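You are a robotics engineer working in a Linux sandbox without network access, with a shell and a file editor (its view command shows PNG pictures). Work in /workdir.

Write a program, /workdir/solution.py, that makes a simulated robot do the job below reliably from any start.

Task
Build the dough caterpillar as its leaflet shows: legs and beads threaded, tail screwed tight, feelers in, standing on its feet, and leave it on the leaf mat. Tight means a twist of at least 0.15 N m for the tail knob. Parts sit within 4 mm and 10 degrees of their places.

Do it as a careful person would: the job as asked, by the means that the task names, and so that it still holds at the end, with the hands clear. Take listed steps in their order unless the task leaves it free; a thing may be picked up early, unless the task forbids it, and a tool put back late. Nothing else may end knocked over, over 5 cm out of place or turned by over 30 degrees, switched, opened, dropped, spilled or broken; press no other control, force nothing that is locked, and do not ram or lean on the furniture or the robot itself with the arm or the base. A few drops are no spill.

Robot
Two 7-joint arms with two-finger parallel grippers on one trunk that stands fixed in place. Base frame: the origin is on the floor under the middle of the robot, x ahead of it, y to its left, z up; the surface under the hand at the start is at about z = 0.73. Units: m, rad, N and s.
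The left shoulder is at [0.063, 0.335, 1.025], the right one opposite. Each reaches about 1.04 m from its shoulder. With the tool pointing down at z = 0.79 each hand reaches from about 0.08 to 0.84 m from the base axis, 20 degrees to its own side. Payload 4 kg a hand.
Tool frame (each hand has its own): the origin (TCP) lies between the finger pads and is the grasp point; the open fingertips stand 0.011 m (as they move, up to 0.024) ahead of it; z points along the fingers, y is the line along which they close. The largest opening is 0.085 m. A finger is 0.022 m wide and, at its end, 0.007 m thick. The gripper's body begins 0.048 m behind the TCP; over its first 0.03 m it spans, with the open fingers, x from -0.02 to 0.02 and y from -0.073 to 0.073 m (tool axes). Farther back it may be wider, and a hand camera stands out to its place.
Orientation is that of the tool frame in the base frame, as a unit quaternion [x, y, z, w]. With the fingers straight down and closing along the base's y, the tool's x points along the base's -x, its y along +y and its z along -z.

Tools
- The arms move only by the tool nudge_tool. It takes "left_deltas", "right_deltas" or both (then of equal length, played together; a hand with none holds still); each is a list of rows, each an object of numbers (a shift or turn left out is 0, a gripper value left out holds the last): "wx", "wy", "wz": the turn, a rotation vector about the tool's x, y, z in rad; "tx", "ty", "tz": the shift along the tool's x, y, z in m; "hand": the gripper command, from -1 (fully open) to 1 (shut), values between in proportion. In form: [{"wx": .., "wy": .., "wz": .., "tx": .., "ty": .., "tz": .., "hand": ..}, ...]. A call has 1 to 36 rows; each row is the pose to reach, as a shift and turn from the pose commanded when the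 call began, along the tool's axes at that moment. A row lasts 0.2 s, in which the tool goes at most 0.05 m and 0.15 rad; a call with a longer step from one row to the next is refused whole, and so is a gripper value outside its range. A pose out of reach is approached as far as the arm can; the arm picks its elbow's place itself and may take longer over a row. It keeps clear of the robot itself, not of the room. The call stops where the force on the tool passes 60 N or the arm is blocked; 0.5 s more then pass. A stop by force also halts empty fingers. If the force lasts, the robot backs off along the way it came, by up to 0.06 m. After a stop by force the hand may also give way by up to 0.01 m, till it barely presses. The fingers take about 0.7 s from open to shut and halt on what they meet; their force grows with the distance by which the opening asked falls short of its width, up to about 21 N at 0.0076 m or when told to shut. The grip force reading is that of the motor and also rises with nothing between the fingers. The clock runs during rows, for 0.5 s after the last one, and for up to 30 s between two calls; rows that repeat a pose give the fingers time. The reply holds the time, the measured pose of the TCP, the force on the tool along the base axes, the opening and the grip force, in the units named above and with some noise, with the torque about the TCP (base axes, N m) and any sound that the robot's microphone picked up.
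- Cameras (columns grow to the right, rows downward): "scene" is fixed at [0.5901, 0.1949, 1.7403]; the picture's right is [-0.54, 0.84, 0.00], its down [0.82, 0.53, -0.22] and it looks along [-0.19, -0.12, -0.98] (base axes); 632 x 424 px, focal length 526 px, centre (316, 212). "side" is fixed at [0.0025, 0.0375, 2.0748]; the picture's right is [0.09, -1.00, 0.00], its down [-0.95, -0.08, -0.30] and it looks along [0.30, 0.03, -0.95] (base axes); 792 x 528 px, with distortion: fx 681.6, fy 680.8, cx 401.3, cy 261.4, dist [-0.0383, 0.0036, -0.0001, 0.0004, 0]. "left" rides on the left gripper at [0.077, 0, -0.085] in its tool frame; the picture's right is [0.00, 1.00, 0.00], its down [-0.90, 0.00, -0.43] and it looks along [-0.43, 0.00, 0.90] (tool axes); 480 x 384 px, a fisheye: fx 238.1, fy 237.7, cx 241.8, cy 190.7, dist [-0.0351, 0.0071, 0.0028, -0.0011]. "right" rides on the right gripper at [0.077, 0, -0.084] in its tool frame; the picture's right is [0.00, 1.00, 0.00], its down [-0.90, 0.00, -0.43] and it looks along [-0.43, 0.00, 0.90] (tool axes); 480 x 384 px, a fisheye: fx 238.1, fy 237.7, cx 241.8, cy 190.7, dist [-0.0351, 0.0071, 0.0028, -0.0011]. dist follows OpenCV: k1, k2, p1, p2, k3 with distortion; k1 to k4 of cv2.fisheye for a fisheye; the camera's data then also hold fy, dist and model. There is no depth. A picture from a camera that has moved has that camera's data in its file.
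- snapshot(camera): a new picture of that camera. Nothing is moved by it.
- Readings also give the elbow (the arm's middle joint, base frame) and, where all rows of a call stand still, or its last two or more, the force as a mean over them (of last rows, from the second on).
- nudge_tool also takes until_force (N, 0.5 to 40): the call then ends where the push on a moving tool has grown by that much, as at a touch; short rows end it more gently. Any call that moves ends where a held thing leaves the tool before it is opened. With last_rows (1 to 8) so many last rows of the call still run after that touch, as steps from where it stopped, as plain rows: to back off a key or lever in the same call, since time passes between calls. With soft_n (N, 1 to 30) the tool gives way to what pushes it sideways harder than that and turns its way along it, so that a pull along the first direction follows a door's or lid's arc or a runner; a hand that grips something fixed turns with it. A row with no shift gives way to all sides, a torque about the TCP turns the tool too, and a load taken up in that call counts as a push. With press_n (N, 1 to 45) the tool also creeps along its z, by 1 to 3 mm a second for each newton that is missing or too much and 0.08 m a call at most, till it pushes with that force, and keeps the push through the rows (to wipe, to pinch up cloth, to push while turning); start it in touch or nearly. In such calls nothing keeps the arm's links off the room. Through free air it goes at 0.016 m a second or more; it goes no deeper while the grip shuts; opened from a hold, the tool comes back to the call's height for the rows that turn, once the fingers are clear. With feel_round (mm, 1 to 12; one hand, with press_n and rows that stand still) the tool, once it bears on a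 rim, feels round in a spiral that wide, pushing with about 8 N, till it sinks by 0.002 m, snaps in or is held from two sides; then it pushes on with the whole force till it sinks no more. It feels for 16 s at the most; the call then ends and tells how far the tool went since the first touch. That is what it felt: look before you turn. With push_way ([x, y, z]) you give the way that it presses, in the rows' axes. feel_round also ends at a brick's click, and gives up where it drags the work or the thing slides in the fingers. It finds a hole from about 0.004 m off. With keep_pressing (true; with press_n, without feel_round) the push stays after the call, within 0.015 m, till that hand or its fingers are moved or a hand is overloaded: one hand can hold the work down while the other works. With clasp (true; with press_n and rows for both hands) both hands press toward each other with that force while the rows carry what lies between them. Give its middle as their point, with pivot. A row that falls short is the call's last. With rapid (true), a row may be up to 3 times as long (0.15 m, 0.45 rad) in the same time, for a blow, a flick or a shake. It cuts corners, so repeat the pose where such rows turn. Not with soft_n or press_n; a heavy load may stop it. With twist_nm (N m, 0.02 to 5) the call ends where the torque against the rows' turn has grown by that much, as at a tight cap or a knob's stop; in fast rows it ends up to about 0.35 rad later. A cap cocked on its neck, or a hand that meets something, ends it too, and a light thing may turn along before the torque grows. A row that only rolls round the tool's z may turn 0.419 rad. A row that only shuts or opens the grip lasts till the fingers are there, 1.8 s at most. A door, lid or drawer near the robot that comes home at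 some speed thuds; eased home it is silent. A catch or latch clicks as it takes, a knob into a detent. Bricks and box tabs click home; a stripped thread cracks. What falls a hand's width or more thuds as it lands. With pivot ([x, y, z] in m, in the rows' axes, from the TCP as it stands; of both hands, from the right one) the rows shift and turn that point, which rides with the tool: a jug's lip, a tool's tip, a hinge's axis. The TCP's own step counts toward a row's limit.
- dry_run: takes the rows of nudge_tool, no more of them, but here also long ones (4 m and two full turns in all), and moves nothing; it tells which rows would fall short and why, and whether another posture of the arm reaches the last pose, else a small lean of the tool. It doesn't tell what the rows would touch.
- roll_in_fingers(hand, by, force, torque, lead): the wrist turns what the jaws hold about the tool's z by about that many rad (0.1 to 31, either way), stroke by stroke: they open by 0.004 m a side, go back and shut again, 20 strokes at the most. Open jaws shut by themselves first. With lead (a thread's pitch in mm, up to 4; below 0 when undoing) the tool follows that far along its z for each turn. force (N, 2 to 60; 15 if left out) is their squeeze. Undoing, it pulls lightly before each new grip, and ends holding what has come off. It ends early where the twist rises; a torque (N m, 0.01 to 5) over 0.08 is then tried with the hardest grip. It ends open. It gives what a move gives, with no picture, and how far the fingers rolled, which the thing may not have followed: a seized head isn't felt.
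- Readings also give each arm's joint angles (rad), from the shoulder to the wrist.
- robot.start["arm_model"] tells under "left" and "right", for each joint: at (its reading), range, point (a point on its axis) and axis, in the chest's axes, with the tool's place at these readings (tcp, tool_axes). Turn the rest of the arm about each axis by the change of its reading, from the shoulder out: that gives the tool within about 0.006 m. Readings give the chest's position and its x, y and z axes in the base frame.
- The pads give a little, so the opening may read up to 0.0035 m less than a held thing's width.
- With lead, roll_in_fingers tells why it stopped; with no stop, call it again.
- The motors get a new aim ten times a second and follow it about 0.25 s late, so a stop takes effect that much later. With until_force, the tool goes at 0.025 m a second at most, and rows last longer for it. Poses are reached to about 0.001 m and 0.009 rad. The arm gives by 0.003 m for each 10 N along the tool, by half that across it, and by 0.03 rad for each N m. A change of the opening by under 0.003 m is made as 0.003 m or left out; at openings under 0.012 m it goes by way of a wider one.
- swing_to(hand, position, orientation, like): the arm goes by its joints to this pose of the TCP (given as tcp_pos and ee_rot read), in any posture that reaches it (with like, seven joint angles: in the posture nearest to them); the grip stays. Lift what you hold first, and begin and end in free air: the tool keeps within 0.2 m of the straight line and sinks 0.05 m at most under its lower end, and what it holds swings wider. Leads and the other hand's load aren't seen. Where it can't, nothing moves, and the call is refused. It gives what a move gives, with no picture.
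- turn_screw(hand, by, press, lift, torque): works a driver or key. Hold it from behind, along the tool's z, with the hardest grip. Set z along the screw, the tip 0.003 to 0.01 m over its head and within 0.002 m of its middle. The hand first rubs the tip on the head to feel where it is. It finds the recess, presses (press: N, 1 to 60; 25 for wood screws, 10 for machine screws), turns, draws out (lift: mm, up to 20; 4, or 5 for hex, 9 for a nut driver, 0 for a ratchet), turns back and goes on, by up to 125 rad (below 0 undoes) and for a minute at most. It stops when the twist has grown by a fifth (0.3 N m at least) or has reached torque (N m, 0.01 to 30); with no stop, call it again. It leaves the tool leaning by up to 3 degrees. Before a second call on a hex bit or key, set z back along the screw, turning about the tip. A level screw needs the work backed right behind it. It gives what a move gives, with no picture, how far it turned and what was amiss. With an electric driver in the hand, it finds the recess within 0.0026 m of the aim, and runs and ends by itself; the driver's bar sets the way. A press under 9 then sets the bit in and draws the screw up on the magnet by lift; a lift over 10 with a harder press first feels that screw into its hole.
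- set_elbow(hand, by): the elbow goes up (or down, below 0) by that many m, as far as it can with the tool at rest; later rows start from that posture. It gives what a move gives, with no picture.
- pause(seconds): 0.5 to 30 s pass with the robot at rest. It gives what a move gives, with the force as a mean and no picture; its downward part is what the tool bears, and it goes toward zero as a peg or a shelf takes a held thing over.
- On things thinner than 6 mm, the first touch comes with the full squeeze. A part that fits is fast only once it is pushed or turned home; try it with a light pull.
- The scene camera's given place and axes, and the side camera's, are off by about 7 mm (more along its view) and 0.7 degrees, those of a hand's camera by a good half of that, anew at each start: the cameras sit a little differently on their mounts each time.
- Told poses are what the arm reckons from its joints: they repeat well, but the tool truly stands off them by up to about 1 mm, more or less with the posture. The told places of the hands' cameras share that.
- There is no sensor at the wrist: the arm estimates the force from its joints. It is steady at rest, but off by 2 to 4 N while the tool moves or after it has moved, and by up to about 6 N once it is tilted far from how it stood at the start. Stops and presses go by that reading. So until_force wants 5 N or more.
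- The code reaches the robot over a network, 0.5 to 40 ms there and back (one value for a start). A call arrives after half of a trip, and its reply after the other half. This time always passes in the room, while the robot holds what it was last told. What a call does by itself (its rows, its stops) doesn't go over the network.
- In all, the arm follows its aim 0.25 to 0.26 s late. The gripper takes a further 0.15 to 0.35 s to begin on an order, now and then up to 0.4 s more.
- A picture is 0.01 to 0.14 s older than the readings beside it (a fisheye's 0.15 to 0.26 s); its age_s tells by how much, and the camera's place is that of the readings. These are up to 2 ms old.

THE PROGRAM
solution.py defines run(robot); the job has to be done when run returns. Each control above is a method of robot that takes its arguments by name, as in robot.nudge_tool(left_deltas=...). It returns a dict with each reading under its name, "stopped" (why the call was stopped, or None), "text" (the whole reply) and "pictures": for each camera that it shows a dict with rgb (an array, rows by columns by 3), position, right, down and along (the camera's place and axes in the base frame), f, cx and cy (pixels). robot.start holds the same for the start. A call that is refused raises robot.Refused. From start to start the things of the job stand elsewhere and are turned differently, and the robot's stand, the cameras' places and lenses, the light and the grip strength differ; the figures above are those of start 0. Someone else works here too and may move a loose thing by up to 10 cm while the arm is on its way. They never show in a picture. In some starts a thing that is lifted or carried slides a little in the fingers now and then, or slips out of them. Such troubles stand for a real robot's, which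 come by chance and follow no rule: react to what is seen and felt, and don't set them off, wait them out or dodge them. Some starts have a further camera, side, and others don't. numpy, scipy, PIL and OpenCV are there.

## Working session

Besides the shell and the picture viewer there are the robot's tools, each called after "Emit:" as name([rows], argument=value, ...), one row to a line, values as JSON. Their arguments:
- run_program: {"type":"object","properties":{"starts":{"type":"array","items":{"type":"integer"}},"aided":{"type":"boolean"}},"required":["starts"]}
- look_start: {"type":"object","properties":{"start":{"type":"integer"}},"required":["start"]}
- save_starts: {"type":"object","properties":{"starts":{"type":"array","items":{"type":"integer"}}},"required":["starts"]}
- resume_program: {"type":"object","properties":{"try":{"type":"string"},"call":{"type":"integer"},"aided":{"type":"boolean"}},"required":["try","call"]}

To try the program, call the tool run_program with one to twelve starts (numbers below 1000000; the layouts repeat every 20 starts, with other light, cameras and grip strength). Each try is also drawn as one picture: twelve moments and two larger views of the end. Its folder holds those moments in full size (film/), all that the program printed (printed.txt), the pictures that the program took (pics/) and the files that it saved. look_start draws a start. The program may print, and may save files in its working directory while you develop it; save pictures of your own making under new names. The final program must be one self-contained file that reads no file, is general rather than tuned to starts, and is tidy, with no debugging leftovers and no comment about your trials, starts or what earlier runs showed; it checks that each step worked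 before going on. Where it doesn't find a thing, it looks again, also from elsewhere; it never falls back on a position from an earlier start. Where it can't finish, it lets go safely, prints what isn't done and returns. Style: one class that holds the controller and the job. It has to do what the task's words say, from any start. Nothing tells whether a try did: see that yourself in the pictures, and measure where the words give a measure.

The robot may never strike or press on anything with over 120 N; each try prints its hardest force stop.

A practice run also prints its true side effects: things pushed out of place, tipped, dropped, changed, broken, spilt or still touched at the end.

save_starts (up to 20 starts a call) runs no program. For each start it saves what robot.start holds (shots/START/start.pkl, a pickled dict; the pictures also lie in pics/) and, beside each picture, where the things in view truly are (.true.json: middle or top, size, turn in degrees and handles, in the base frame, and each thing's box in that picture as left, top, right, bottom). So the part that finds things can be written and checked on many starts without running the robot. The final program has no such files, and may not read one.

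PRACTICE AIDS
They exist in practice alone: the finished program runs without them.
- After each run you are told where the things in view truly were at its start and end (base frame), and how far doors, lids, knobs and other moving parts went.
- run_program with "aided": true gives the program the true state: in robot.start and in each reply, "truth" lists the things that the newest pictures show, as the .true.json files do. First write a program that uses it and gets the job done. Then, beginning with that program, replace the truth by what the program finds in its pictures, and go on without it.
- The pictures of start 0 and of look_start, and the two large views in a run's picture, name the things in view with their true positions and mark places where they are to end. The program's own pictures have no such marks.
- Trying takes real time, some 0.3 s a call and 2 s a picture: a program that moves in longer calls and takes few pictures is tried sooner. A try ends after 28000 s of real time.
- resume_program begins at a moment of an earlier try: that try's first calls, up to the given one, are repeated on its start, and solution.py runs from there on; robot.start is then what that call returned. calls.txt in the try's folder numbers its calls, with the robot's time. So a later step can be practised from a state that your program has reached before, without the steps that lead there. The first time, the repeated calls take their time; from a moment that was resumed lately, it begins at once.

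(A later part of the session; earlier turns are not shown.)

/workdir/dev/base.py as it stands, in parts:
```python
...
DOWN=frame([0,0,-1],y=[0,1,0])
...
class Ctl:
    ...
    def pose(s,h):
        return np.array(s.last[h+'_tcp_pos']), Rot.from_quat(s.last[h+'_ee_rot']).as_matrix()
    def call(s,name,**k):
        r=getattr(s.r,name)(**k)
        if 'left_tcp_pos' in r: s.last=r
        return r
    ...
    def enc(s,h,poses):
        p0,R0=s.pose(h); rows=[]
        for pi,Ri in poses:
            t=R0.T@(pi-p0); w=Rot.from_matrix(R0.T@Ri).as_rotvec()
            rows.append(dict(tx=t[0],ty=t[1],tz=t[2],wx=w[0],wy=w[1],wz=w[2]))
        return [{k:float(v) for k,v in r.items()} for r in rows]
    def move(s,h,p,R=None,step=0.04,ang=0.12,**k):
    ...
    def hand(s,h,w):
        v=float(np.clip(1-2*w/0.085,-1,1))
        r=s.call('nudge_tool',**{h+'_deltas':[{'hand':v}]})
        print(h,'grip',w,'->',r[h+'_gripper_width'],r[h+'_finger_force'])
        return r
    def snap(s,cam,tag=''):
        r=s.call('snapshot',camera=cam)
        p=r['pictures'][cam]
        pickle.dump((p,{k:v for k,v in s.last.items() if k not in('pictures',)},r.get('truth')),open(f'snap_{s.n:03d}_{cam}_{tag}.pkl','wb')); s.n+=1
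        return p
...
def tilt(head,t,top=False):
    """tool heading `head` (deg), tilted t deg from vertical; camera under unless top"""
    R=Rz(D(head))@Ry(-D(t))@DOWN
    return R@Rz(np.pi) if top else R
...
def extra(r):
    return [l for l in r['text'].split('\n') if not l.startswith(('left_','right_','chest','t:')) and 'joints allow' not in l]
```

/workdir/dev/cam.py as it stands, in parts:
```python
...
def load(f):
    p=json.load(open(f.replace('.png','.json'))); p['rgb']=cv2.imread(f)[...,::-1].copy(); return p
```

Emit:
run_program(starts=[0], aided=true)

```text
start 0: the program ran to its end; ended at 162 s after 129 calls; force stops 0; side effects: none; picture: runs/005_start0/film.png
truly, at the start (base frame, m): leaf mat top [0.535, 0.04, 0.732], turned -90.0 degrees; caterpillar head middle [0.524, -0.005, 0.864], turned -6.0 degrees; leg piece middle [0.357, 0.102, 0.735], turned -11.0 degrees; dough bead middle [0.356, -0.029, 0.748], turned 95.0 degrees; dough bead middle [0.44, 0.284, 0.748], turned 97.0 degrees; leg piece middle [0.337, -0.226, 0.735], turned -5.0 degrees; dough bead middle [0.379, -0.119, 0.748], turned 86.0 degrees; dough bead middle [0.315, 0.179, 0.748], turned 64.0 degrees; leg piece middle [0.366, 0.314, 0.735], turned -172.0 degrees; dough bead middle [0.504, -0.218, 0.748], turned 91.0 degrees; feeler middle [0.559, 0.361, 0.765], turned 104.0 degrees; feeler middle [0.571, 0.314, 0.765], turned 104.0 degrees; tail knob middle [0.619, -0.203, 0.747], turned -69.0 degrees; feeler block middle [0.565, 0.338, 0.741], turned -76.0 degrees; door lever middle [0.088, 0.522, 1.021], turned to -0.0 degrees (shut 0.0, open 40.0); dough caterpillar leaflet middle [0.756, 0.077, 0.863], turned -89.0 degrees
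truly, at the end (base frame, m): leaf mat top [0.535, 0.04, 0.732], turned -90.0 degrees; caterpillar head middle [0.525, -0.004, 0.864], turned -6.0 degrees; leg piece middle [0.357, 0.102, 0.735], turned -11.0 degrees; dough bead middle [0.356, -0.028, 0.748], turned 96.0 degrees; dough bead middle [0.44, 0.284, 0.748], turned 98.0 degrees; leg piece middle [0.337, -0.226, 0.735], turned -5.0 degrees; dough bead middle [0.38, -0.118, 0.748], turned 86.0 degrees; dough bead middle [0.316, 0.18, 0.748], turned 65.0 degrees; leg piece middle [0.366, 0.314, 0.735], turned -172.0 degrees; dough bead middle [0.504, -0.218, 0.748], turned 91.0 degrees; feeler middle [0.56, 0.361, 0.765], turned 104.0 degrees; feeler middle [0.571, 0.314, 0.765], turned 104.0 degrees; tail knob middle [0.619, -0.203, 0.747], turned -69.0 degrees; door lever middle [0.088, 0.522, 1.021], turned to -0.0 degrees (shut 0.0, open 40.0); dough caterpillar leaflet middle [0.756, 0.077, 0.863], turned -89.0 degrees; feeler block middle [0.565, 0.338, 0.741], turned -76.0 degrees
truly, parts that move: door lever turns from 0 (shut) to 40 (open) degrees: -0 at the start, -0 to -0 on the way, -0 at the end
 -0.1  0.9] [-0.   -0.23  0.  ] J [0.993, 0.922, 1.501, 2.023, -0.997, 1.251, -2.227] F [-0.3, 0.2, -0.1]
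left to [0.559 0.361 0.86 ] err [ 0.3  0.5 -1. ] [-0.13  0.1   0.25] J [0.628, 1.056, 1.403, 1.618, -1.056, 1.405, -2.491] F [-0.9, -0.9, 0.1]
left grip 0.03 -> 0.0299 0.0
left to [0.559 0.361 0.8  ] err [ 0.   0.2 -0.4] [ 0.11  0.01 -0.  ] J [0.613, 1.141, 1.333, 1.669, -1.15, 1.318, -2.442] F [2.0, 0.3, 0.4]
left grip 0.017 -> 0.0169 0.1
left grip 0.014 -> 0.0148 1.7
left grip 0.011 -> 0.0148 17.1
left grip 0 -> 0.0148 17.3
  after pause 0.0148 17.2 [2.0, 0.1, 0.3]
left to [0.559 0.361 0.83 ] err [-0.1 -0.3  0.9] [0. 0. 0.] J [0.621, 1.091, 1.365, 1.646, -1.096, 1.356, -2.468] F [-0.2, -0.7, -0.5]
  lifted 0.0148 17.1 [-0.1, -0.5, -0.3] []
   [('feeler', [0.559, 0.361, 0.795], 1)]
left to [0.559  0.361  0.8005] err [0.6 0.4 0.2] [ 0.11  0.01 -0.  ] J [0.611, 1.14, 1.335, 1.665, -1.148, 1.319, -2.443] F [0.4, 0.1, 0.8]
left grip 0.03 -> 0.0302 0.0
left to [0.559 0.361 0.86 ] err [-0.8 -0.2  0. ] [0. 0. 0.] J [0.632, 1.052, 1.407, 1.62, -1.054, 1.405, -2.491] F [1.0, 0.5, -0.2]
left to [0.36 0.33 1.08] err [-0.7  1.2 -0.2] [ 0.   -0.46 -0.11] J [1.286, 0.599, 2.079, 1.806, -0.522, 1.639, -2.304] F [0.3, -0.4, -1.8]
right grip 0.085 -> 0.0853 0.1
right to [ 0.43  -0.005  0.9  ] err [ 0.1 -0.5 -1.2] [-0.36 -0.02  0.01] J [1.346, 0.478, 0.422, 2.037, 0.812, 0.443, 1.438] F [2.0, 0.2, -1.2]
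right to [ 0.45  -0.005  0.8  ] err [0.6 0.3 0.9] [ 0.25 -0.17 -0.04] J [1.447, 0.789, 0.663, 2.079, 0.963, 0.073, 1.162] F [1.3, -0.9, -0.7]
right to [ 0.519 -0.005  0.765] err [ 0.5 -0.4 -0.9] [0.   0.31 0.  ] J [1.251, 0.908, 0.599, 1.934, 1.004, 0.023, 1.197] F [1.4, -1.1, -0.5]
right grip 0.056 -> 0.0565 0.0
right grip 0.053 -> 0.054 1.1
right grip 0.05 -> 0.0526 5.1
right grip 0.047 -> 0.0515 10.5
right grip 0.044 -> 0.0511 15.1
right grip 0 -> 0.0508 19.7
right to [ 0.519 -0.005  0.785] err [ 0.   0.  -0.6] [-0.25 -0.17  0.04] J [1.22, 0.841, 0.539, 1.932, 1.016, 0.098, 1.227] F [2.3, 0.0, -2.8]
[2.5, 0.1, -2.7]
right to [ 0.519 -0.005  0.765] err [0.8 0.  1. ] [ 0.14  0.2  -0.07] J [1.251, 0.902, 0.6, 1.934, 1.011, 0.023, 1.192] F [1.9, -0.5, 0.7]
right grip 0.085 -> 0.0853 0.1
right to [ 0.45  -0.005  0.8  ] err [ 0.  -0.6 -0.3] [-0.14 -0.17  0.07] J [1.442, 0.789, 0.653, 2.077, 0.984, 0.084, 1.147] F [3.2, -0.5, -0.2]
right to [ 0.43  -0.005  0.9  ] err [-0.1 -0.4  0.4] [-0.14 -0.17  0.07] J [1.332, 0.471, 0.401, 2.039, 0.833, 0.45, 1.421] F [1.8, -0.1, -0.4]
```

```bash
cd /workdir; cut -c1-210 runs/005_start0/printed.txt | grep -v ' to \['
```

```text
right grip 0.06 -> 0.0601 0.1
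right grip 0.044 -> 0.0439 0.1
right grip 0.04 -> 0.04 0.1
right grip 0.036 -> 0.036 0.1
right grip 0.03 -> 0.0299 0.0
right grip 0.02 -> 0.0202 0.1
right grip 0.01 -> 0.0101 0.0
right grip 0.005 -> 0.004 0.0
right grip 0 -> 0.0 16.6
right grip 0.065 -> 0.0648 0.0
right grip 0.042 -> 0.0425 1.0
  after pause 0.0425 1.1 [0.1, 1.2, 1.5]
  lifted 0.0421 0.5 [-0.5, 1.1, -1.9] []
   [('dough bead', [0.357, -0.029, 0.777], 0)]
right grip 0.065 -> 0.0652 0.0
right grip 0.065 -> 0.0652 0.1
right grip 0.0405 -> 0.041 1.6
  after pause 0.041 1.5 [1.0, -0.2, 1.6]
  lifted 0.0407 0.8 [0.4, 0.9, -3.8] []
   [('dough bead', [0.379, -0.119, 0.778], 0)]
right grip 0.065 -> 0.0655 0.0
right grip 0.065 -> 0.0655 0.1
right grip 0.039 -> 0.04 1.8
  after pause 0.04 2.2 [0.6, -0.5, 1.9]
  lifted 0.04 2.4 [0.2, 0.7, -2.0] []
   [('dough bead', [0.503, -0.219, 0.777], 0)]
right grip 0.065 -> 0.0655 0.0
right grip 0.055 -> 0.0554 0.1
right grip 0.034 -> 0.0335 0.0
right grip 0.031 -> 0.0317 1.5
right grip 0.028 -> 0.0317 19.8
right grip 0.025 -> 0.0317 19.4
right grip 0 -> 0.0317 19.5
  after pause 0.0317 18.7 [1.0, 0.1, -1.0]
  lifted 0.0317 19.7 [0.1, 0.6, -1.1] []
   [('tail knob', [0.619, -0.203, 0.777], 0)]
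right grip 0.055 -> 0.0547 0.0
left grip 0.065 -> 0.0652 0.1
left grip 0.037 -> 0.0385 3.3
  after pause 0.0385 2.9 [0.2, -0.6, 1.1]
  lifted 0.0385 2.7 [1.3, -0.3, -1.9] []
   [('dough bead', [0.315, 0.179, 0.777], 0)]
left grip 0.065 -> 0.0652 0.2
left grip 0.065 -> 0.0652 0.1
left grip 0.035 -> 0.0371 4.3
  after pause 0.0371 3.9 [-1.3, 0.0, 1.3]
  lifted 0.0371 3.9 [-0.3, 0.1, -1.3] []
   [('dough bead', [0.44, 0.283, 0.777], 0)]
left grip 0.065 -> 0.0648 0.1
left grip 0.03 -> 0.0299 0.0
left grip 0.017 -> 0.0169 0.1
left grip 0.014 -> 0.0148 1.7
left grip 0.011 -> 0.0148 17.1
left grip 0 -> 0.0148 17.3
  after pause 0.0148 17.2 [2.0, 0.1, 0.3]
  lifted 0.0148 17.1 [-0.1, -0.5, -0.3] []
   [('feeler', [0.559, 0.361, 0.795], 1)]
left grip 0.03 -> 0.0302 0.0
right grip 0.085 -> 0.0853 0.1
right grip 0.056 -> 0.0565 0.0
right grip 0.053 -> 0.054 1.1
right grip 0.05 -> 0.0526 5.1
right grip 0.047 -> 0.0515 10.5
right grip 0.044 -> 0.0511 15.1
right grip 0 -> 0.0508 19.7
[2.5, 0.1, -2.7]
right grip 0.085 -> 0.0853 0.1
```

```bash
cd /workdir; cat >> dev/base.py <<'E'
def _fine(s,h,p,R,tol=0.0004,n=6,axes=(0,1,2)):
    for i in range(n):
        q,Q=s.pose(h); e=np.array(p)-q
        if np.linalg.norm(e[list(axes)])<tol: break
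        s.call('nudge_tool',**{h+'_deltas':s.enc(h,[(np.array(p),R)])})
    print('  fine',i,np.round((s.pose(h)[0]-p)*1000,1))
Ctl.fine=_fine
def _still(s,h,tag=''):
    s.call('pause',seconds=0.5); return s.snap(h,tag)
Ctl.still=_still
E
cat > dev/ex5.py <<'E'
def run(robot):
    c=Ctl(robot)
    hd=np.array([0.524,-0.005]); hy=-6
    def park(h): c.move(h,[0.36,0.33 if h=='left' else -0.3,1.08],DOWN)
    def show():
        r=robot.snapshot(camera='scene'); T=r['truth']
        print([(t['name'][:5],t['centre'],t['yaw'],t['tilt']) for t in T if 'tilt' in t and np.hypot(*(np.array(t['centre'][:2])-hd))<0.08])
    park('left')
    for p,hh,t in [([0.42,-0.12,0.9],0,0),([0.42,-0.2,0.85],0,0),([0.42,-0.12,0.83],45,0),([0.45,-0.14,0.9],90,0),([0.45,-0.14,0.9],170,0),([0.55,-0.16,0.88],120,0),([0.55,-0.16,0.88],60,30),([0.55,-0.16,0.95],20,45),([0.42,-0.05,0.9],20,20),([0.42,0.05,0.85],-20,0),([0.42,0.05,0.95],0,-20)]:
        c.move('right',p,tilt(hh,t)); c.still('right','cal')
    def thread(h,xy,yaw,z,w,wg,yaw2,zend):
        c.move(h,[*xy,1.0],tilt(yaw,0)); c.hand(h,w+0.025); c.move(h,[*xy,0.79]);  c.move(h,[*xy,z],tilt(yaw,0),step=0.015); c.fine(h,[*xy,z],tilt(yaw,0)); c.still(h,'pre'); c.hand(h,wg)
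        c.move(h,[*xy,1.05],tilt(yaw,0)); c.move(h,[*hd,1.05],tilt(yaw2,0)); c.move(h,[*hd,1.033],tilt(yaw2,0),step=0.01); c.fine(h,[*hd,1.03],tilt(yaw2,0),axes=(0,1))
        c.still(h,'over')
        r=c.move(h,[*hd,zend],tilt(yaw2,0),step=0.003,until_force=6); c.still(h,'on'); show()
        r=c.hand(h,w+0.02); print(extra(r)); r=c.call('pause',seconds=1); print(extra(r))
        c.move(h,[*hd,1.06],tilt(yaw2,0),step=0.02); park(h); show()
    thread('right',[0.356,-0.029],0,0.76,0.044,0.041,hy,0.957)
    thread('right',[0.504,-0.218],0,0.76,0.044,0.039,hy,0.957)
    thread('right',[0.379,-0.119],0,0.76,0.044,0.037,hy,0.957)
    c.move('left',[0.50,0.15,0.9],tilt(-70,40)); c.move('left',[0.50,0.06,0.79],tilt(-70,55))
    R=tilt(-70,55); p=np.array([*hd,0.757])-R[:,2]*0.008
    c.move('left',p,R,step=0.015); c.hand('left',0); c.still('left'); show()
E
cat dev/base.py dev/ex5.py > solution.py
```

```text
(no output)
```

Emit:
run_program(starts=[0], aided=true)

```text
start 0: the program ran to its end; ended at 136 s after 121 calls; force stops 0; side effects: grub red1 on the floor; grub head is still touched; picture: runs/006_start0/film.png
truly, at the start (base frame, m): leaf mat top [0.535, 0.04, 0.732], turned -90.0 degrees; caterpillar head middle [0.524, -0.005, 0.864], turned -6.0 degrees; leg piece middle [0.357, 0.102, 0.735], turned -11.0 degrees; dough bead middle [0.356, -0.029, 0.748], turned 95.0 degrees; dough bead middle [0.44, 0.284, 0.748], turned 97.0 degrees; leg piece middle [0.337, -0.226, 0.735], turned -5.0 degrees; dough bead middle [0.379, -0.119, 0.748], turned 86.0 degrees; dough bead middle [0.315, 0.179, 0.748], turned 64.0 degrees; leg piece middle [0.366, 0.314, 0.735], turned -172.0 degrees; dough bead middle [0.504, -0.218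, 0.748], turned 91.0 degrees; feeler middle [0.559, 0.361, 0.765], turned 104.0 degrees; feeler middle [0.571, 0.314, 0.765], turned 104.0 degrees; tail knob middle [0.619, -0.203, 0.747], turned -69.0 degrees; feeler block middle [0.565, 0.338, 0.741], turned -76.0 degrees; door lever middle [0.088, 0.522, 1.021], turned to -0.0 degrees (shut 0.0, open 40.0); dough caterpillar leaflet middle [0.756, 0.077, 0.863], turned -89.0 degrees
truly, at the end (base frame, m): leaf mat top [0.535, 0.04, 0.732], turned -90.0 degrees; caterpillar head middle [0.524, -0.005, 0.864], turned -6.0 degrees; leg piece middle [0.357, 0.102, 0.735], turned -11.0 degrees; dough bead middle [0.523, -0.005, 0.792], turned 97.0 degrees; dough bead middle [0.44, 0.284, 0.748], turned 97.0 degrees; leg piece middle [0.337, -0.226, 0.735], turned -5.0 degrees; dough bead middle [0.323, -0.191, 0.022], turned -151.0 degrees; dough bead middle [0.315, 0.179, 0.748], turned 64.0 degrees; leg piece middle [0.366, 0.314, 0.735], turned -172.0 degrees; dough bead middle [0.523, -0.005, 0.828], turned 86.0 degrees; feeler middle [0.559, 0.361, 0.765], turned 104.0 degrees; feeler middle [0.571, 0.314, 0.765], turned 104.0 degrees; tail knob middle [0.619, -0.203, 0.747], turned -69.0 degrees; dough caterpillar leaflet middle [0.756, 0.077, 0.863], turned -89.0 degrees; feeler block middle [0.565, 0.338, 0.741], turned -76.0 degrees; dough star middle [0.373, -0.395, 0.739], turned -105.0 degrees
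truly, parts that move: door lever turns from 0 (shut) to 40 (open) degrees: -0 at the start, -0 to -0 on the way, -0 at the end
 0.864], -6.0, 0), ('dough', [0.524, -0.005, 0.792], 96.0, 0), ('dough', [0.524, -0.005, 0.828], 86.0, 0)]
right to [ 0.379 -0.119  1.   ] err [-0.5 -0.5 -0.2] [0.11 0.   0.  ] J [-0.314, 0.759, -1.602, 1.73, 0.761, 1.475, 1.752] F [0.6, 0.0, -0.3]
right grip 0.069 -> 0.0688 0.1
right to [ 0.379 -0.119  0.79 ] err [-1.1 -0.6  0.2] [-0.    0.11  0.11] J [-0.162, 1.038, -1.243, 2.035, 1.185, 1.073, 1.459] F [1.7, 1.2, 0.0]
right to [ 0.379 -0.119  0.76 ] err [ 0.4 -0.2 -0.1] [0.11 0.11 0.11] J [-0.134, 1.086, -1.176, 2.046, 1.262, 1.026, 1.417] F [0.5, 1.5, 0.8]
  fine 5 [-0.2 -0.4 -0.3]
right grip 0.037 -> 0.0389 2.9
right to [ 0.379 -0.119  1.05 ] err [1.1 0.6 0.1] [0.34 0.11 0.23] J [-0.321, 0.716, -1.656, 1.607, 0.709, 1.593, 1.806] F [1.1, -0.6, -2.0]
stopped stopped in row 4 (right hand): the held thing left the tool; the commanded pose is now the measured one
right to [ 0.524 -0.005  1.05 ] err [-44.5 -36.3  -0.9] [-0.08  0.69  2.1 ] J [0.035, 0.846, -1.396, 1.162, 0.831, 1.723, 1.885] F [-1.1, -0.2, 0.7]
right to [ 0.524 -0.005  1.033] err [ 0.3  0.3 -0.5] [-0.23  0.01  0.16] J [0.176, 0.927, -1.304, 0.956, 0.901, 1.749, 1.936] F [0.7, -1.2, -1.7]
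  fine 1 [0.1 0.1 0.4]
right to [ 0.524 -0.005  0.957] err [-0.1 -0.2 -0.1] [ 0.23  0.1  -0.19] J [0.117, 0.998, -1.29, 1.145, 0.937, 1.58, 1.852] F [0.3, -0.5, -0.1]
[('cater', [0.524, -0.005, 0.864], -6.0, 0), ('dough', [0.524, -0.005, 0.792], 96.0, 0), ('dough', [0.524, -0.005, 0.828], 86.0, 0)]
right grip 0.064 -> 0.0641 0.1
[]
[]
right to [ 0.524 -0.005  1.06 ] err [-0.5  0.2  0.5] [-0.01 -0.23 -0.07] J [0.202, 0.902, -1.311, 0.88, 0.901, 1.812, 1.958] F [0.8, 0.0, -1.0]
right to [ 0.36 -0.3   1.08] err [1.1 1.4 1. ] [-0.34  0.    0.23] J [-0.972, 0.723, -1.979, 1.737, 0.661, 1.71, 2.131] F [1.6, 0.7, -0.8]
[('cater', [0.524, -0.005, 0.864], -6.0, 0), ('dough', [0.524, -0.005, 0.792], 96.0, 0), ('dough', [0.524, -0.005, 0.828], 86.0, 0)]
left to [0.5  0.15 0.9 ] err [-0.4  0.3  0.1] [ 0.15 -0.2   0.1 ] J [0.567, 0.59, 0.829, 2.087, -1.389, 1.131, -0.778] F [-1.2, 3.2, -2.1]
left to [0.5  0.06 0.79] err [0.3 0.3 0.2] [-0.06  0.28 -0.22] J [0.476, 0.99, 0.545, 2.168, -1.97, 1.342, -0.272] F [-1.1, 1.5, -2.4]
left to [0.5218 0.0012 0.7616] err [-0.4 -1.1 -1.2] [0.09 0.05 0.18] J [0.583, 1.061, 0.482, 2.054, -2.119, 1.255, -0.339] F [-1.5, 2.0, -2.0]
left grip 0 -> 0.05 19.6
[('cater', [0.524, -0.005, 0.864], -6.0, 0), ('dough', [0.523, -0.005, 0.792], 97.0, 0), ('dough', [0.523, -0.005, 0.828], 86.0, 0)]
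```

```bash
cd /workdir; cut -c1-250 runs/006_start0/printed.txt | sed 's/ J .* F/ F/' | grep -v -e '1.08\]' -e '1.05 \]' -e '0.79 \]' | tail -n +12; tail -3 runs/006_start0/calls.txt
```

```text
right to [ 0.356 -0.029  1.   ] err [0.8 0.  0. ] [-0.23 -0.34  0.  ] F [1.3, 0.5, -1.2]
right grip 0.069 -> 0.0691 0.0
right to [ 0.356 -0.029  0.76 ] err [-0.2  0.  -0.1] [-0.11  0.23  0.  ] F [-0.1, 1.4, -0.7]
  fine 0 [-0.2  0.  -0.1]
right grip 0.041 -> 0.0421 1.5
right to [ 0.524 -0.005  1.033] err [-0.1 -0.6  0.2] [0.12 0.11 0.16] F [1.1, 0.9, -0.4]
  fine 5 [-0.1  0.1  0.5]
right to [ 0.524 -0.005  0.957] err [-0.7  0.2 -0.4] [0.01 0.11 0.27] F [0.1, 0.8, 0.4]
[('cater', [0.524, -0.005, 0.864], -6.0, 0), ('dough', [0.524, -0.005, 0.944], 90.0, 0)]
right grip 0.064 -> 0.0641 0.1
['heard: thud']
[]
right to [ 0.524 -0.005  1.06 ] err [ 0.   0.5 -0.4] [0.12 0.11 0.16] F [0.1, 0.8, -0.7]
[('cater', [0.524, -0.005, 0.864], -6.0, 0), ('dough', [0.524, -0.005, 0.792], 96.0, 0)]
right to [ 0.504 -0.218  1.   ] err [-0.8  0.2 -1.1] [-0.11  0.34  0.23] F [0.0, -0.1, -0.7]
right grip 0.069 -> 0.0691 0.1
right to [ 0.504 -0.218  0.76 ] err [0.3 0.2 0.2] [-0.11  0.34 -0.23] F [0.6, 1.5, 0.8]
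  fine 1 [ 0.2 -0.2  0.2]
right grip 0.039 -> 0.0403 2.2
right to [ 0.524 -0.005  1.033] err [ 0.3 -0.1  0. ] [ 0.1  -0.35 -0.31] F [0.7, -0.1, 0.2]
  fine 0 [ 0.3 -0.1  3. ]
right to [ 0.524 -0.005  0.957] err [ 0.2 -0.4 -0.9] [ 0.23 -0.01 -0.07] F [1.0, 1.8, -0.6]
[('cater', [0.524, -0.005, 0.864], -6.0, 0), ('dough', [0.524, -0.005, 0.792], 96.0, 0), ('dough', [0.524, -0.005, 0.944], 85.0, 0)]
right grip 0.064 -> 0.0641 0.0
['heard: thud']
[]
right to [ 0.524 -0.005  1.06 ] err [-0.7  0.2  0.2] [ 0.23 -0.01 -0.07] F [0.6, 0.4, -0.3]
[('cater', [0.524, -0.005, 0.864], -6.0, 0), ('dough', [0.524, -0.005, 0.792], 96.0, 0), ('dough', [0.524, -0.005, 0.828], 86.0, 0)]
right to [ 0.379 -0.119  1.   ] err [-0.5 -0.5 -0.2] [0.11 0.   0.  ] F [0.6, 0.0, -0.3]
right grip 0.069 -> 0.0688 0.1
right to [ 0.379 -0.119  0.76 ] err [ 0.4 -0.2 -0.1] [0.11 0.11 0.11] F [0.5, 1.5, 0.8]
  fine 5 [-0.2 -0.4 -0.3]
right grip 0.037 -> 0.0389 2.9
stopped stopped in row 4 (right hand): the held thing left the tool; the commanded pose is now the measured one
right to [ 0.524 -0.005  1.033] err [ 0.3  0.3 -0.5] [-0.23  0.01  0.16] F [0.7, -1.2, -1.7]
  fine 1 [0.1 0.1 0.4]
right to [ 0.524 -0.005  0.957] err [-0.1 -0.2 -0.1] [ 0.23  0.1  -0.19] F [0.3, -0.5, -0.1]
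[('cater', [0.524, -0.005, 0.864], -6.0, 0), ('dough', [0.524, -0.005, 0.792], 96.0, 0), ('dough', [0.524, -0.005, 0.828], 86.0, 0)]
right grip 0.064 -> 0.0641 0.1
[]
[]
right to [ 0.524 -0.005  1.06 ] err [-0.5  0.2  0.5] [-0.01 -0.23 -0.07] F [0.8, 0.0, -1.0]
[('cater', [0.524, -0.005, 0.864], -6.0, 0), ('dough', [0.524, -0.005, 0.792], 96.0, 0), ('dough', [0.524, -0.005, 0.828], 86.0, 0)]
left to [0.5  0.15 0.9 ] err [-0.4  0.3  0.1] [ 0.15 -0.2   0.1 ] F [-1.2, 3.2, -2.1]
left to [0.5  0.06 0.79] err [0.3 0.3 0.2] [-0.06  0.28 -0.22] F [-1.1, 1.5, -2.4]
left to [0.5218 0.0012 0.7616] err [-0.4 -1.1 -1.2] [0.09 0.05 0.18] F [-1.5, 2.0, -2.0]
left grip 0 -> 0.05 19.6
[('cater', [0.524, -0.005, 0.864], -6.0, 0), ('dough', [0.523, -0.005, 0.792], 97.0, 0), ('dough', [0.523, -0.005, 0.828], 86.0, 0)]
119 135.5 s pause
120 135.5 s snapshot
121 135.5 s snapshot
```

View /workdir/v/a.png

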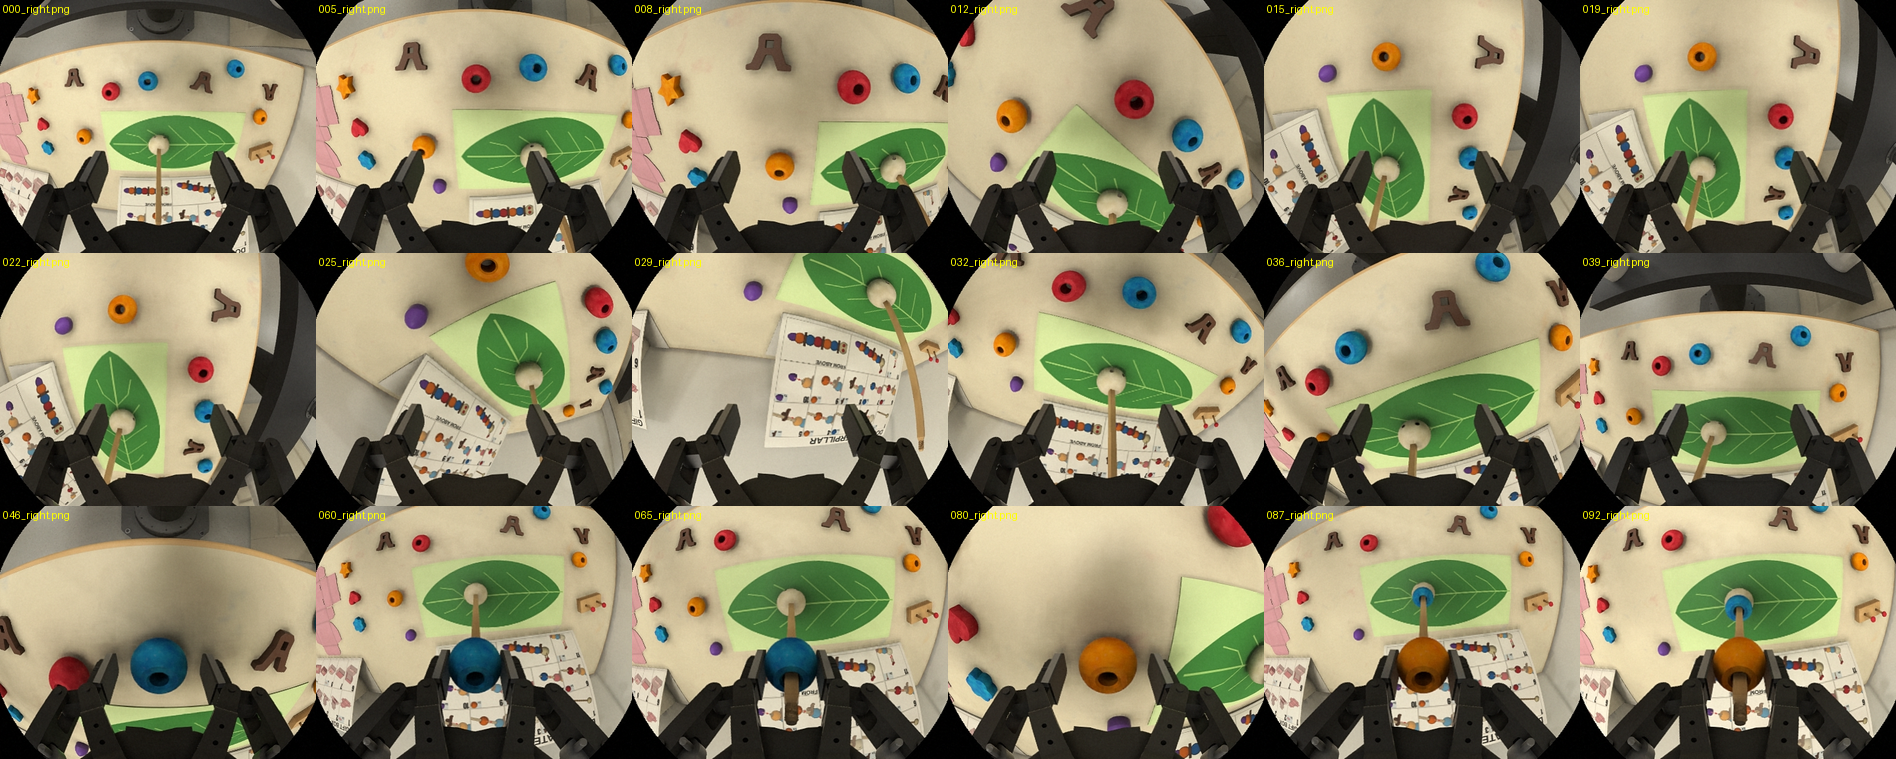

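```bash
cd /workdir; sed -n 82,104p runs/006_start0/calls.txt | tr '\n' ';'; cat > dev/ex6.py <<'E'
def run(robot):
    c=Ctl(robot); h='right'
    def show():
        r=robot.snapshot(camera=h); T=r['truth']; p=c.pose(h)[0]
        print('   ',c.last['t'],c.last['right_gripper_width'],c.last['right_finger_force'],[(np.round((np.array(t['centre'])-p)*1000,1),t['tilt']) for t in T if 'tilt' in t and np.linalg.norm(np.array(t['centre'])-p)<0.05])
    print(robot.start.get('right_tcp_pos'),robot.start.get('right_gripper_width'))
    c.call('pause',seconds=0.5)
    c.hand(h,0.037); show()
    xy=[0.379,-0.119]
    for z in (0.8,0.9,1.05): c.move(h,[*xy,z],DOWN); show()
    for k in (0.25,0.5,0.75,1,0.5,0,1,0):
        r=c.move(h,[xy[0]+k*0.145,xy[1]+k*0.114,1.05],DOWN); show()
E
cat dev/base.py dev/ex6.py > solution.py
```

```text
82 87.0 s pause;83 88.9 s nudge_tool;84 92.0 s nudge_tool;85 92.0 s snapshot;86 94.3 s nudge_tool;87 95.2 s nudge_tool;88 97.0 s nudge_tool;89 98.2 s nudge_tool;90 98.9 s nudge_tool;91 99.6 s nudge_tool;92 100.5 s nudge_tool;93 101.2 s nudge_tool;94 101.9 s nudge_tool;95 102.6 s nudge_tool;96 103.6 s pause;97 103.7 s snapshot;98 105.0 s nudge_tool;99 107.1 s nudge_tool;100 108.3 s nudge_tool;101 110.0 s nudge_tool;102 110.7 s nudge_tool;103 111.7 s pause;104 111.7 s snapshot;
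```

Emit:
resume_program(try="006_start0", call=96, aided=true)

```text
start 0: the program ran to its end; ended at 123 s after 25 calls; force stops 0; side effects: none; picture: runs/007_start0/film.png
truly, at the start (base frame, m): leaf mat top [0.535, 0.04, 0.732], turned -90.0 degrees; caterpillar head middle [0.524, -0.005, 0.864], turned -6.0 degrees; leg piece middle [0.357, 0.102, 0.735], turned -11.0 degrees; dough bead middle [0.356, -0.029, 0.748], turned 95.0 degrees; dough bead middle [0.44, 0.284, 0.748], turned 97.0 degrees; leg piece middle [0.337, -0.226, 0.735], turned -5.0 degrees; dough bead middle [0.379, -0.119, 0.748], turned 86.0 degrees; dough bead middle [0.315, 0.179, 0.748], turned 64.0 degrees; leg piece middle [0.366, 0.314, 0.735], turned -172.0 degrees; dough bead middle [0.504, -0.218, 0.748], turned 91.0 degrees; feeler middle [0.559, 0.361, 0.765], turned 104.0 degrees; feeler middle [0.571, 0.314, 0.765], turned 104.0 degrees; tail knob middle [0.619, -0.203, 0.747], turned -69.0 degrees; feeler block middle [0.565, 0.338, 0.741], turned -76.0 degrees; door lever middle [0.088, 0.522, 1.021], turned to -0.0 degrees (shut 0.0, open 40.0); dough caterpillar leaflet middle [0.756, 0.077, 0.863], turned -89.0 degrees
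truly, at the end (base frame, m): leaf mat top [0.535, 0.04, 0.732], turned -90.0 degrees; caterpillar head middle [0.524, -0.005, 0.864], turned -6.0 degrees; leg piece middle [0.357, 0.102, 0.735], turned -11.0 degrees; dough bead middle [0.524, -0.005, 0.792], turned 96.0 degrees; dough bead middle [0.44, 0.284, 0.748], turned 97.0 degrees; leg piece middle [0.337, -0.226, 0.735], turned -5.0 degrees; dough bead middle [0.41, -0.095, 0.748], turned 76.0 degrees; dough bead middle [0.315, 0.179, 0.748], turned 64.0 degrees; leg piece middle [0.366, 0.314, 0.735], turned -172.0 degrees; dough bead middle [0.524, -0.005, 0.828], turned 86.0 degrees; feeler middle [0.559, 0.361, 0.765], turned 104.0 degrees; feeler middle [0.571, 0.314, 0.765], turned 104.0 degrees; tail knob middle [0.619, -0.203, 0.747], turned -69.0 degrees; door lever middle [0.088, 0.522, 1.021], turned to -0.0 degrees (shut 0.0, open 40.0); feeler block middle [0.565, 0.338, 0.741], turned -76.0 degrees; dough star middle [0.373, -0.395, 0.739], turned -105.0 degrees
truly, parts that move: door lever turns from 0 (shut) to 40 (open) degrees: -0 at the start, -0 to -0 on the way, -0 at the end
[0.3789, -0.1191, 0.7597] 0.0688
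right grip 0.037 -> 0.0389 3.4
    106.0 0.0389 3.4 [(array([ -0.8,   0. , -12.1]), 0)]
right to [ 0.379 -0.119  0.8  ] err [ 0.5 -0.2  0.4] [0.23 0.   0.11] J [-0.171, 1.021, -1.262, 2.025, 1.159, 1.087, 1.477] F [0.3, 0.5, -1.2]
    106.9 0.0389 2.7 [(array([ -0.5,   0.2, -12.4]), 0)]
right to [ 0.379 -0.119  0.9  ] err [ 0.2  1.4 -0.4] [0.   0.23 0.11] J [-0.248, 0.88, -1.449, 1.908, 0.925, 1.267, 1.63] F [0.9, -0.2, -0.9]
    108.8 0.0389 2.4 [(array([ -0.2,  -0.4, -11.6]), 1)]
right to [ 0.379 -0.119  1.05 ] err [ 0.3 -0.1  0.2] [0.23 0.11 0.  ] J [-0.323, 0.709, -1.651, 1.609, 0.703, 1.592, 1.808] F [1.4, 0.1, -2.4]
    110.1 0.0389 2.8 [(array([ -0.3,   0.1, -12.2]), 1)]
stopped stopped in row 2 (right hand): the held thing left the tool; the commanded pose is now the measured one
right to [ 0.4152 -0.0905  1.05  ] err [-0.1 -0.2 -1. ] [-0.46  0.    0.11] J [-0.18, 0.754, -1.545, 1.468, 0.756, 1.635, 1.843] F [0.8, -0.7, -1.3]
    111.2 0.0367 0.1 []
right to [ 0.4515 -0.062   1.05  ] err [-0.1 -0.2 -0.4] [0.11 0.23 0.23] J [-0.063, 0.806, -1.468, 1.307, 0.803, 1.681, 1.897] F [0.6, -0.2, 0.2]
    112.1 0.0367 0.0 []
right to [ 0.4878 -0.0335  1.05  ] err [ 0.3  0.1 -0.3] [-0.23 -0.11 -0.34] J [0.065, 0.859, -1.389, 1.126, 0.857, 1.733, 1.953] F [-0.1, 0.4, 0.0]
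    113.2 0.0367 0.1 []
right to [ 0.524 -0.005  1.05 ] err [-0.2 -0.4  1.3] [0.34 0.   0.11] J [0.185, 0.916, -1.328, 0.911, 0.908, 1.791, 2.053] F [0.2, 0.4, -0.8]
    114.9 0.0367 0.0 []
right to [ 0.4515 -0.062   1.05  ] err [-0.6  0.1  0.8] [-0.11 -0.23  0.  ] J [-0.061, 0.798, -1.463, 1.312, 0.805, 1.676, 1.892] F [1.4, 0.3, -1.1]
    116.0 0.0367 0.1 []
right to [ 0.379 -0.119  1.05 ] err [ 0.5  0.2 -0.2] [-0.23  0.    0.  ] J [-0.316, 0.7, -1.635, 1.607, 0.698, 1.588, 1.813] F [1.1, 0.1, -0.7]
    117.9 0.0367 0.3 []
right to [ 0.524 -0.005  1.05 ] err [-0.2 -0.2 -0.2] [0. 0. 0.] J [0.185, 0.923, -1.339, 0.911, 0.922, 1.798, 2.047] F [0.5, 0.1, -1.5]
    120.2 0.0367 0.0 []
right to [ 0.379 -0.119  1.05 ] err [ 0.8  0.5 -0.2] [0.   0.   0.11] J [-0.319, 0.7, -1.637, 1.609, 0.696, 1.585, 1.817] F [1.5, 0.4, -1.4]
    122.5 0.0367 0.1 []
```

```bash
cd /workdir; ls runs; cut -c1-250 runs/007*/printed.txt | sed 's/ J .* F/ F/'
```

```text
002_start0
003_start0
004_start0
005_start0
006_start0
007_start0
[0.3789, -0.1191, 0.7597] 0.0688
right grip 0.037 -> 0.0389 3.4
    106.0 0.0389 3.4 [(array([ -0.8,   0. , -12.1]), 0)]
right to [ 0.379 -0.119  0.8  ] err [ 0.5 -0.2  0.4] [0.23 0.   0.11] F [0.3, 0.5, -1.2]
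    106.9 0.0389 2.7 [(array([ -0.5,   0.2, -12.4]), 0)]
right to [ 0.379 -0.119  0.9  ] err [ 0.2  1.4 -0.4] [0.   0.23 0.11] F [0.9, -0.2, -0.9]
    108.8 0.0389 2.4 [(array([ -0.2,  -0.4, -11.6]), 1)]
right to [ 0.379 -0.119  1.05 ] err [ 0.3 -0.1  0.2] [0.23 0.11 0.  ] F [1.4, 0.1, -2.4]
    110.1 0.0389 2.8 [(array([ -0.3,   0.1, -12.2]), 1)]
stopped stopped in row 2 (right hand): the held thing left the tool; the commanded pose is now the measured one
right to [ 0.4152 -0.0905  1.05  ] err [-0.1 -0.2 -1. ] [-0.46  0.    0.11] F [0.8, -0.7, -1.3]
    111.2 0.0367 0.1 []
right to [ 0.4515 -0.062   1.05  ] err [-0.1 -0.2 -0.4] [0.11 0.23 0.23] F [0.6, -0.2, 0.2]
    112.1 0.0367 0.0 []
right to [ 0.4878 -0.0335  1.05  ] err [ 0.3  0.1 -0.3] [-0.23 -0.11 -0.34] F [-0.1, 0.4, 0.0]
    113.2 0.0367 0.1 []
right to [ 0.524 -0.005  1.05 ] err [-0.2 -0.4  1.3] [0.34 0.   0.11] F [0.2, 0.4, -0.8]
    114.9 0.0367 0.0 []
right to [ 0.4515 -0.062   1.05  ] err [-0.6  0.1  0.8] [-0.11 -0.23  0.  ] F [1.4, 0.3, -1.1]
    116.0 0.0367 0.1 []
right to [ 0.379 -0.119  1.05 ] err [ 0.5  0.2 -0.2] [-0.23  0.    0.  ] F [1.1, 0.1, -0.7]
    117.9 0.0367 0.3 []
right to [ 0.524 -0.005  1.05 ] err [-0.2 -0.2 -0.2] [0. 0. 0.] F [0.5, 0.1, -1.5]
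    120.2 0.0367 0.0 []
right to [ 0.379 -0.119  1.05 ] err [ 0.8  0.5 -0.2] [0.   0.   0.11] F [1.5, 0.4, -1.4]
    122.5 0.0367 0.1 []
```

```bash
cd /workdir; cat > dev/kin.py <<'E'
import numpy as np, pickle, re, sys
from scipy.spatial.transform import Rotation as Rot
sys.path.insert(0,'dev')
from base import *
def rodr(a,t):
    K=np.array([[0,-a[2],a[1]],[a[2],0,-a[0]],[-a[1],a[0],0]])
    return np.eye(3)+np.sin(t)*K+(1-np.cos(t))*K@K
class Arm:
    def __init__(s,start,h):
        m=start['arm_model'][h]; o=np.array(start['chest position'])
        s.at=np.array(m['at']); s.lim=np.array(m['range']); s.pt=np.array(m['point'])+o
        s.ax=np.array(m['axis']); s.ax/=np.linalg.norm(s.ax,axis=1)[:,None]
        s.tcp=np.array(m['tcp'])+o; s.R=np.array(m['tool_axes']).T
    def fk(s,q):
        R=np.eye(3); t=np.zeros(3); P=[];A=[]
        for i in range(7):
            p=R@s.pt[i]+t; a=R@s.ax[i]; P.append(p);A.append(a)
            r=rodr(a,q[i]-s.at[i]); R=r@R; t=r@(t-p)+p
        return R@s.tcp+t,R@s.R,np.array(P),np.array(A)
    def ik(s,q,p,R,w=1.0,n=6,W=None):
        q=np.array(q,float)
        for _ in range(n):
            x,Q,P,A=s.fk(q)
            e=np.r_[p-x,w*Rot.from_matrix(R@Q.T).as_rotvec()]
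            J=np.vstack([np.cross(A,x-P).T,w*A.T])
            q=q+J.T@np.linalg.solve(J@J.T+1e-5*np.eye(6),e)
        return q
    def go(s,q,p,R):
        x,Q,_,_=s.fk(q); rv=Rot.from_matrix(Q.T@R).as_rotvec(); p=np.array(p)
        n=int(max(np.linalg.norm(p-x)/0.01,np.linalg.norm(rv)/0.03))+1
        for i in range(1,n+1): q=s.ik(q,x+(p-x)*i/n,Q@Rot.from_rotvec(rv*i/n).as_matrix(),n=2)
        return q
if __name__=='__main__':
    st=pickle.load(open('shots/0/start.pkl','rb'))
    for run in ('003','005','006'):
      for h in ('right','left'):
        a=Arm(st,h); q=a.at; out=[]
        for l in open(f'runs/{run}_start0/printed.txt'):
            if l.startswith(h+' to') and ' J ' in l:
                J=np.array(eval(l.split(' J ')[1].split(' F ')[0]))
                p,R,P,_=a.fk(J); q2=a.go(q,p,R)
                out.append(np.linalg.norm(a.fk(q2)[2][3]-P[3])*1000)
                if out[-1]>25: print(run,h,np.round(q,2),'->',np.round(J,2),'pred',np.round(q2,2))
                q=J
        print(run,h,np.round(out).astype(int))
E
python3 dev/kin.py
```

```text
003 right [ 0.6   0.24  0.01  1.48 -0.    1.43  2.55] -> [ 1.61  0.65  1.35  2.29  0.65 -0.73  2.09] pred [ 0.68  0.33 -0.01  2.26  2.86  0.58  0.16]
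003 right [ 1.41  0.45  1.25  1.69  1.57 -1.4   1.76] -> [ 1.93  0.62  2.01  1.94  2.51 -1.16  0.22] pred [ 1.82  0.77  2.1   1.94  2.36 -1.32  0.39]
003 right [ 1.5   1.11  1.21  1.87  1.81 -0.69  0.29] -> [ 1.67  0.78  1.1   2.01  2.34 -0.5  -0.15] pred [ 1.77  0.98  1.39  2.01  2.01 -0.76  0.12]
003 right [  2 220   1   0   4   1   5   1  70   0   4   2   0   0   2   1  93   1
   2   2   3   4   2   0   2   9]
003 left [11  3 11  3  5  2  1  1  2  3]
005 right [-0.13 -0.01 -0.22  1.76 -0.    1.39  3.05] -> [1.35 0.48 0.42 2.04 0.81 0.44 1.44] pred [ 0.81  0.48 -0.3   2.02  1.2   0.72  1.12]
005 right [  3   3   0   1   1   2   1   4   4   1   1   9  20   1   1   0   2   3
   4   1   3   0 103   1   0   0   0   0   3]
005 left [ 0.54  0.41  1.05  1.55 -0.36  1.39 -2.6 ] -> [ 1.35  0.53  2.04  1.8  -0.47  1.59 -2.4 ] pred [ 1.07 -0.1   0.99  1.8   0.08  1.39 -3.24]
005 left [262   1   5   3   1   2   0   1   2   3   0   1   0   2   2   0   2]
006 right [ 0.35  0.45  0.02  2.   -0.02  0.69  2.81] -> [ 0.13  0.63 -0.58  1.9   0.5   0.75  2.94] pred [ 0.39  0.56 -0.19  1.91  0.16  0.68  3.25]
006 right [ 0.13  0.63 -0.58  1.9   0.5   0.75  2.94] -> [-0.17  1.5  -2.08  1.76  1.4   2.05  3.06] pred [-0.12  0.62 -0.88  1.76  0.55  1.02  3.74]
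006 right [-0.17  1.5  -2.08  1.77  1.4   2.05  3.06] -> [-0.56  1.63 -2.03  1.89  1.63  1.53  2.88] pred [-0.47  1.76 -2.21  1.89  1.72  1.73  2.89]
006 right [-0.45  1.46 -2.01  2.22  1.99  1.7   1.82] -> [-0.05  1.28 -1.83  2.02  1.54  1.71  1.5 ] pred [-0.01  1.37 -1.93  2.02  1.59  1.84  1.5 ]
006 right [ 0.21  1.39 -1.7   1.48  1.4   1.72  1.08] -> [ 0.25  1.24 -1.62  1.02  0.96  1.86  1.75] pred [ 0.27  1.35 -1.86  1.02  1.15  1.99  1.66]
006 right [ 0.25  1.24 -1.62  1.02  0.96  1.86  1.75] -> [ 0.01  0.92 -1.67  1.61  0.92  1.63  1.48] pred [ 0.02  0.97 -1.74  1.61  0.97  1.7   1.43]
006 right [  3   1  68 358   0   0  65   1  42   0  48  25   3   3   3  12   1   3
  11   2   1   0   2   1   2   1   1   0  13   4   3   2   2   4   2   1
   1   2]
006 left [ 0.54  0.41  1.05  1.55 -0.36  1.39 -2.6 ] -> [ 1.35  0.53  2.04  1.8  -0.47  1.59 -2.4 ] pred [ 1.07 -0.1   0.99  1.8   0.08  1.39 -3.24]
006 left [ 1.35  0.53  2.04  1.8  -0.47  1.59 -2.4 ] -> [ 0.57  0.59  0.83  2.09 -1.39  1.13 -0.78] pred [ 0.64  0.63  0.95  2.09 -1.42  1.21 -0.76]
006 left [262  26   1   1]
```

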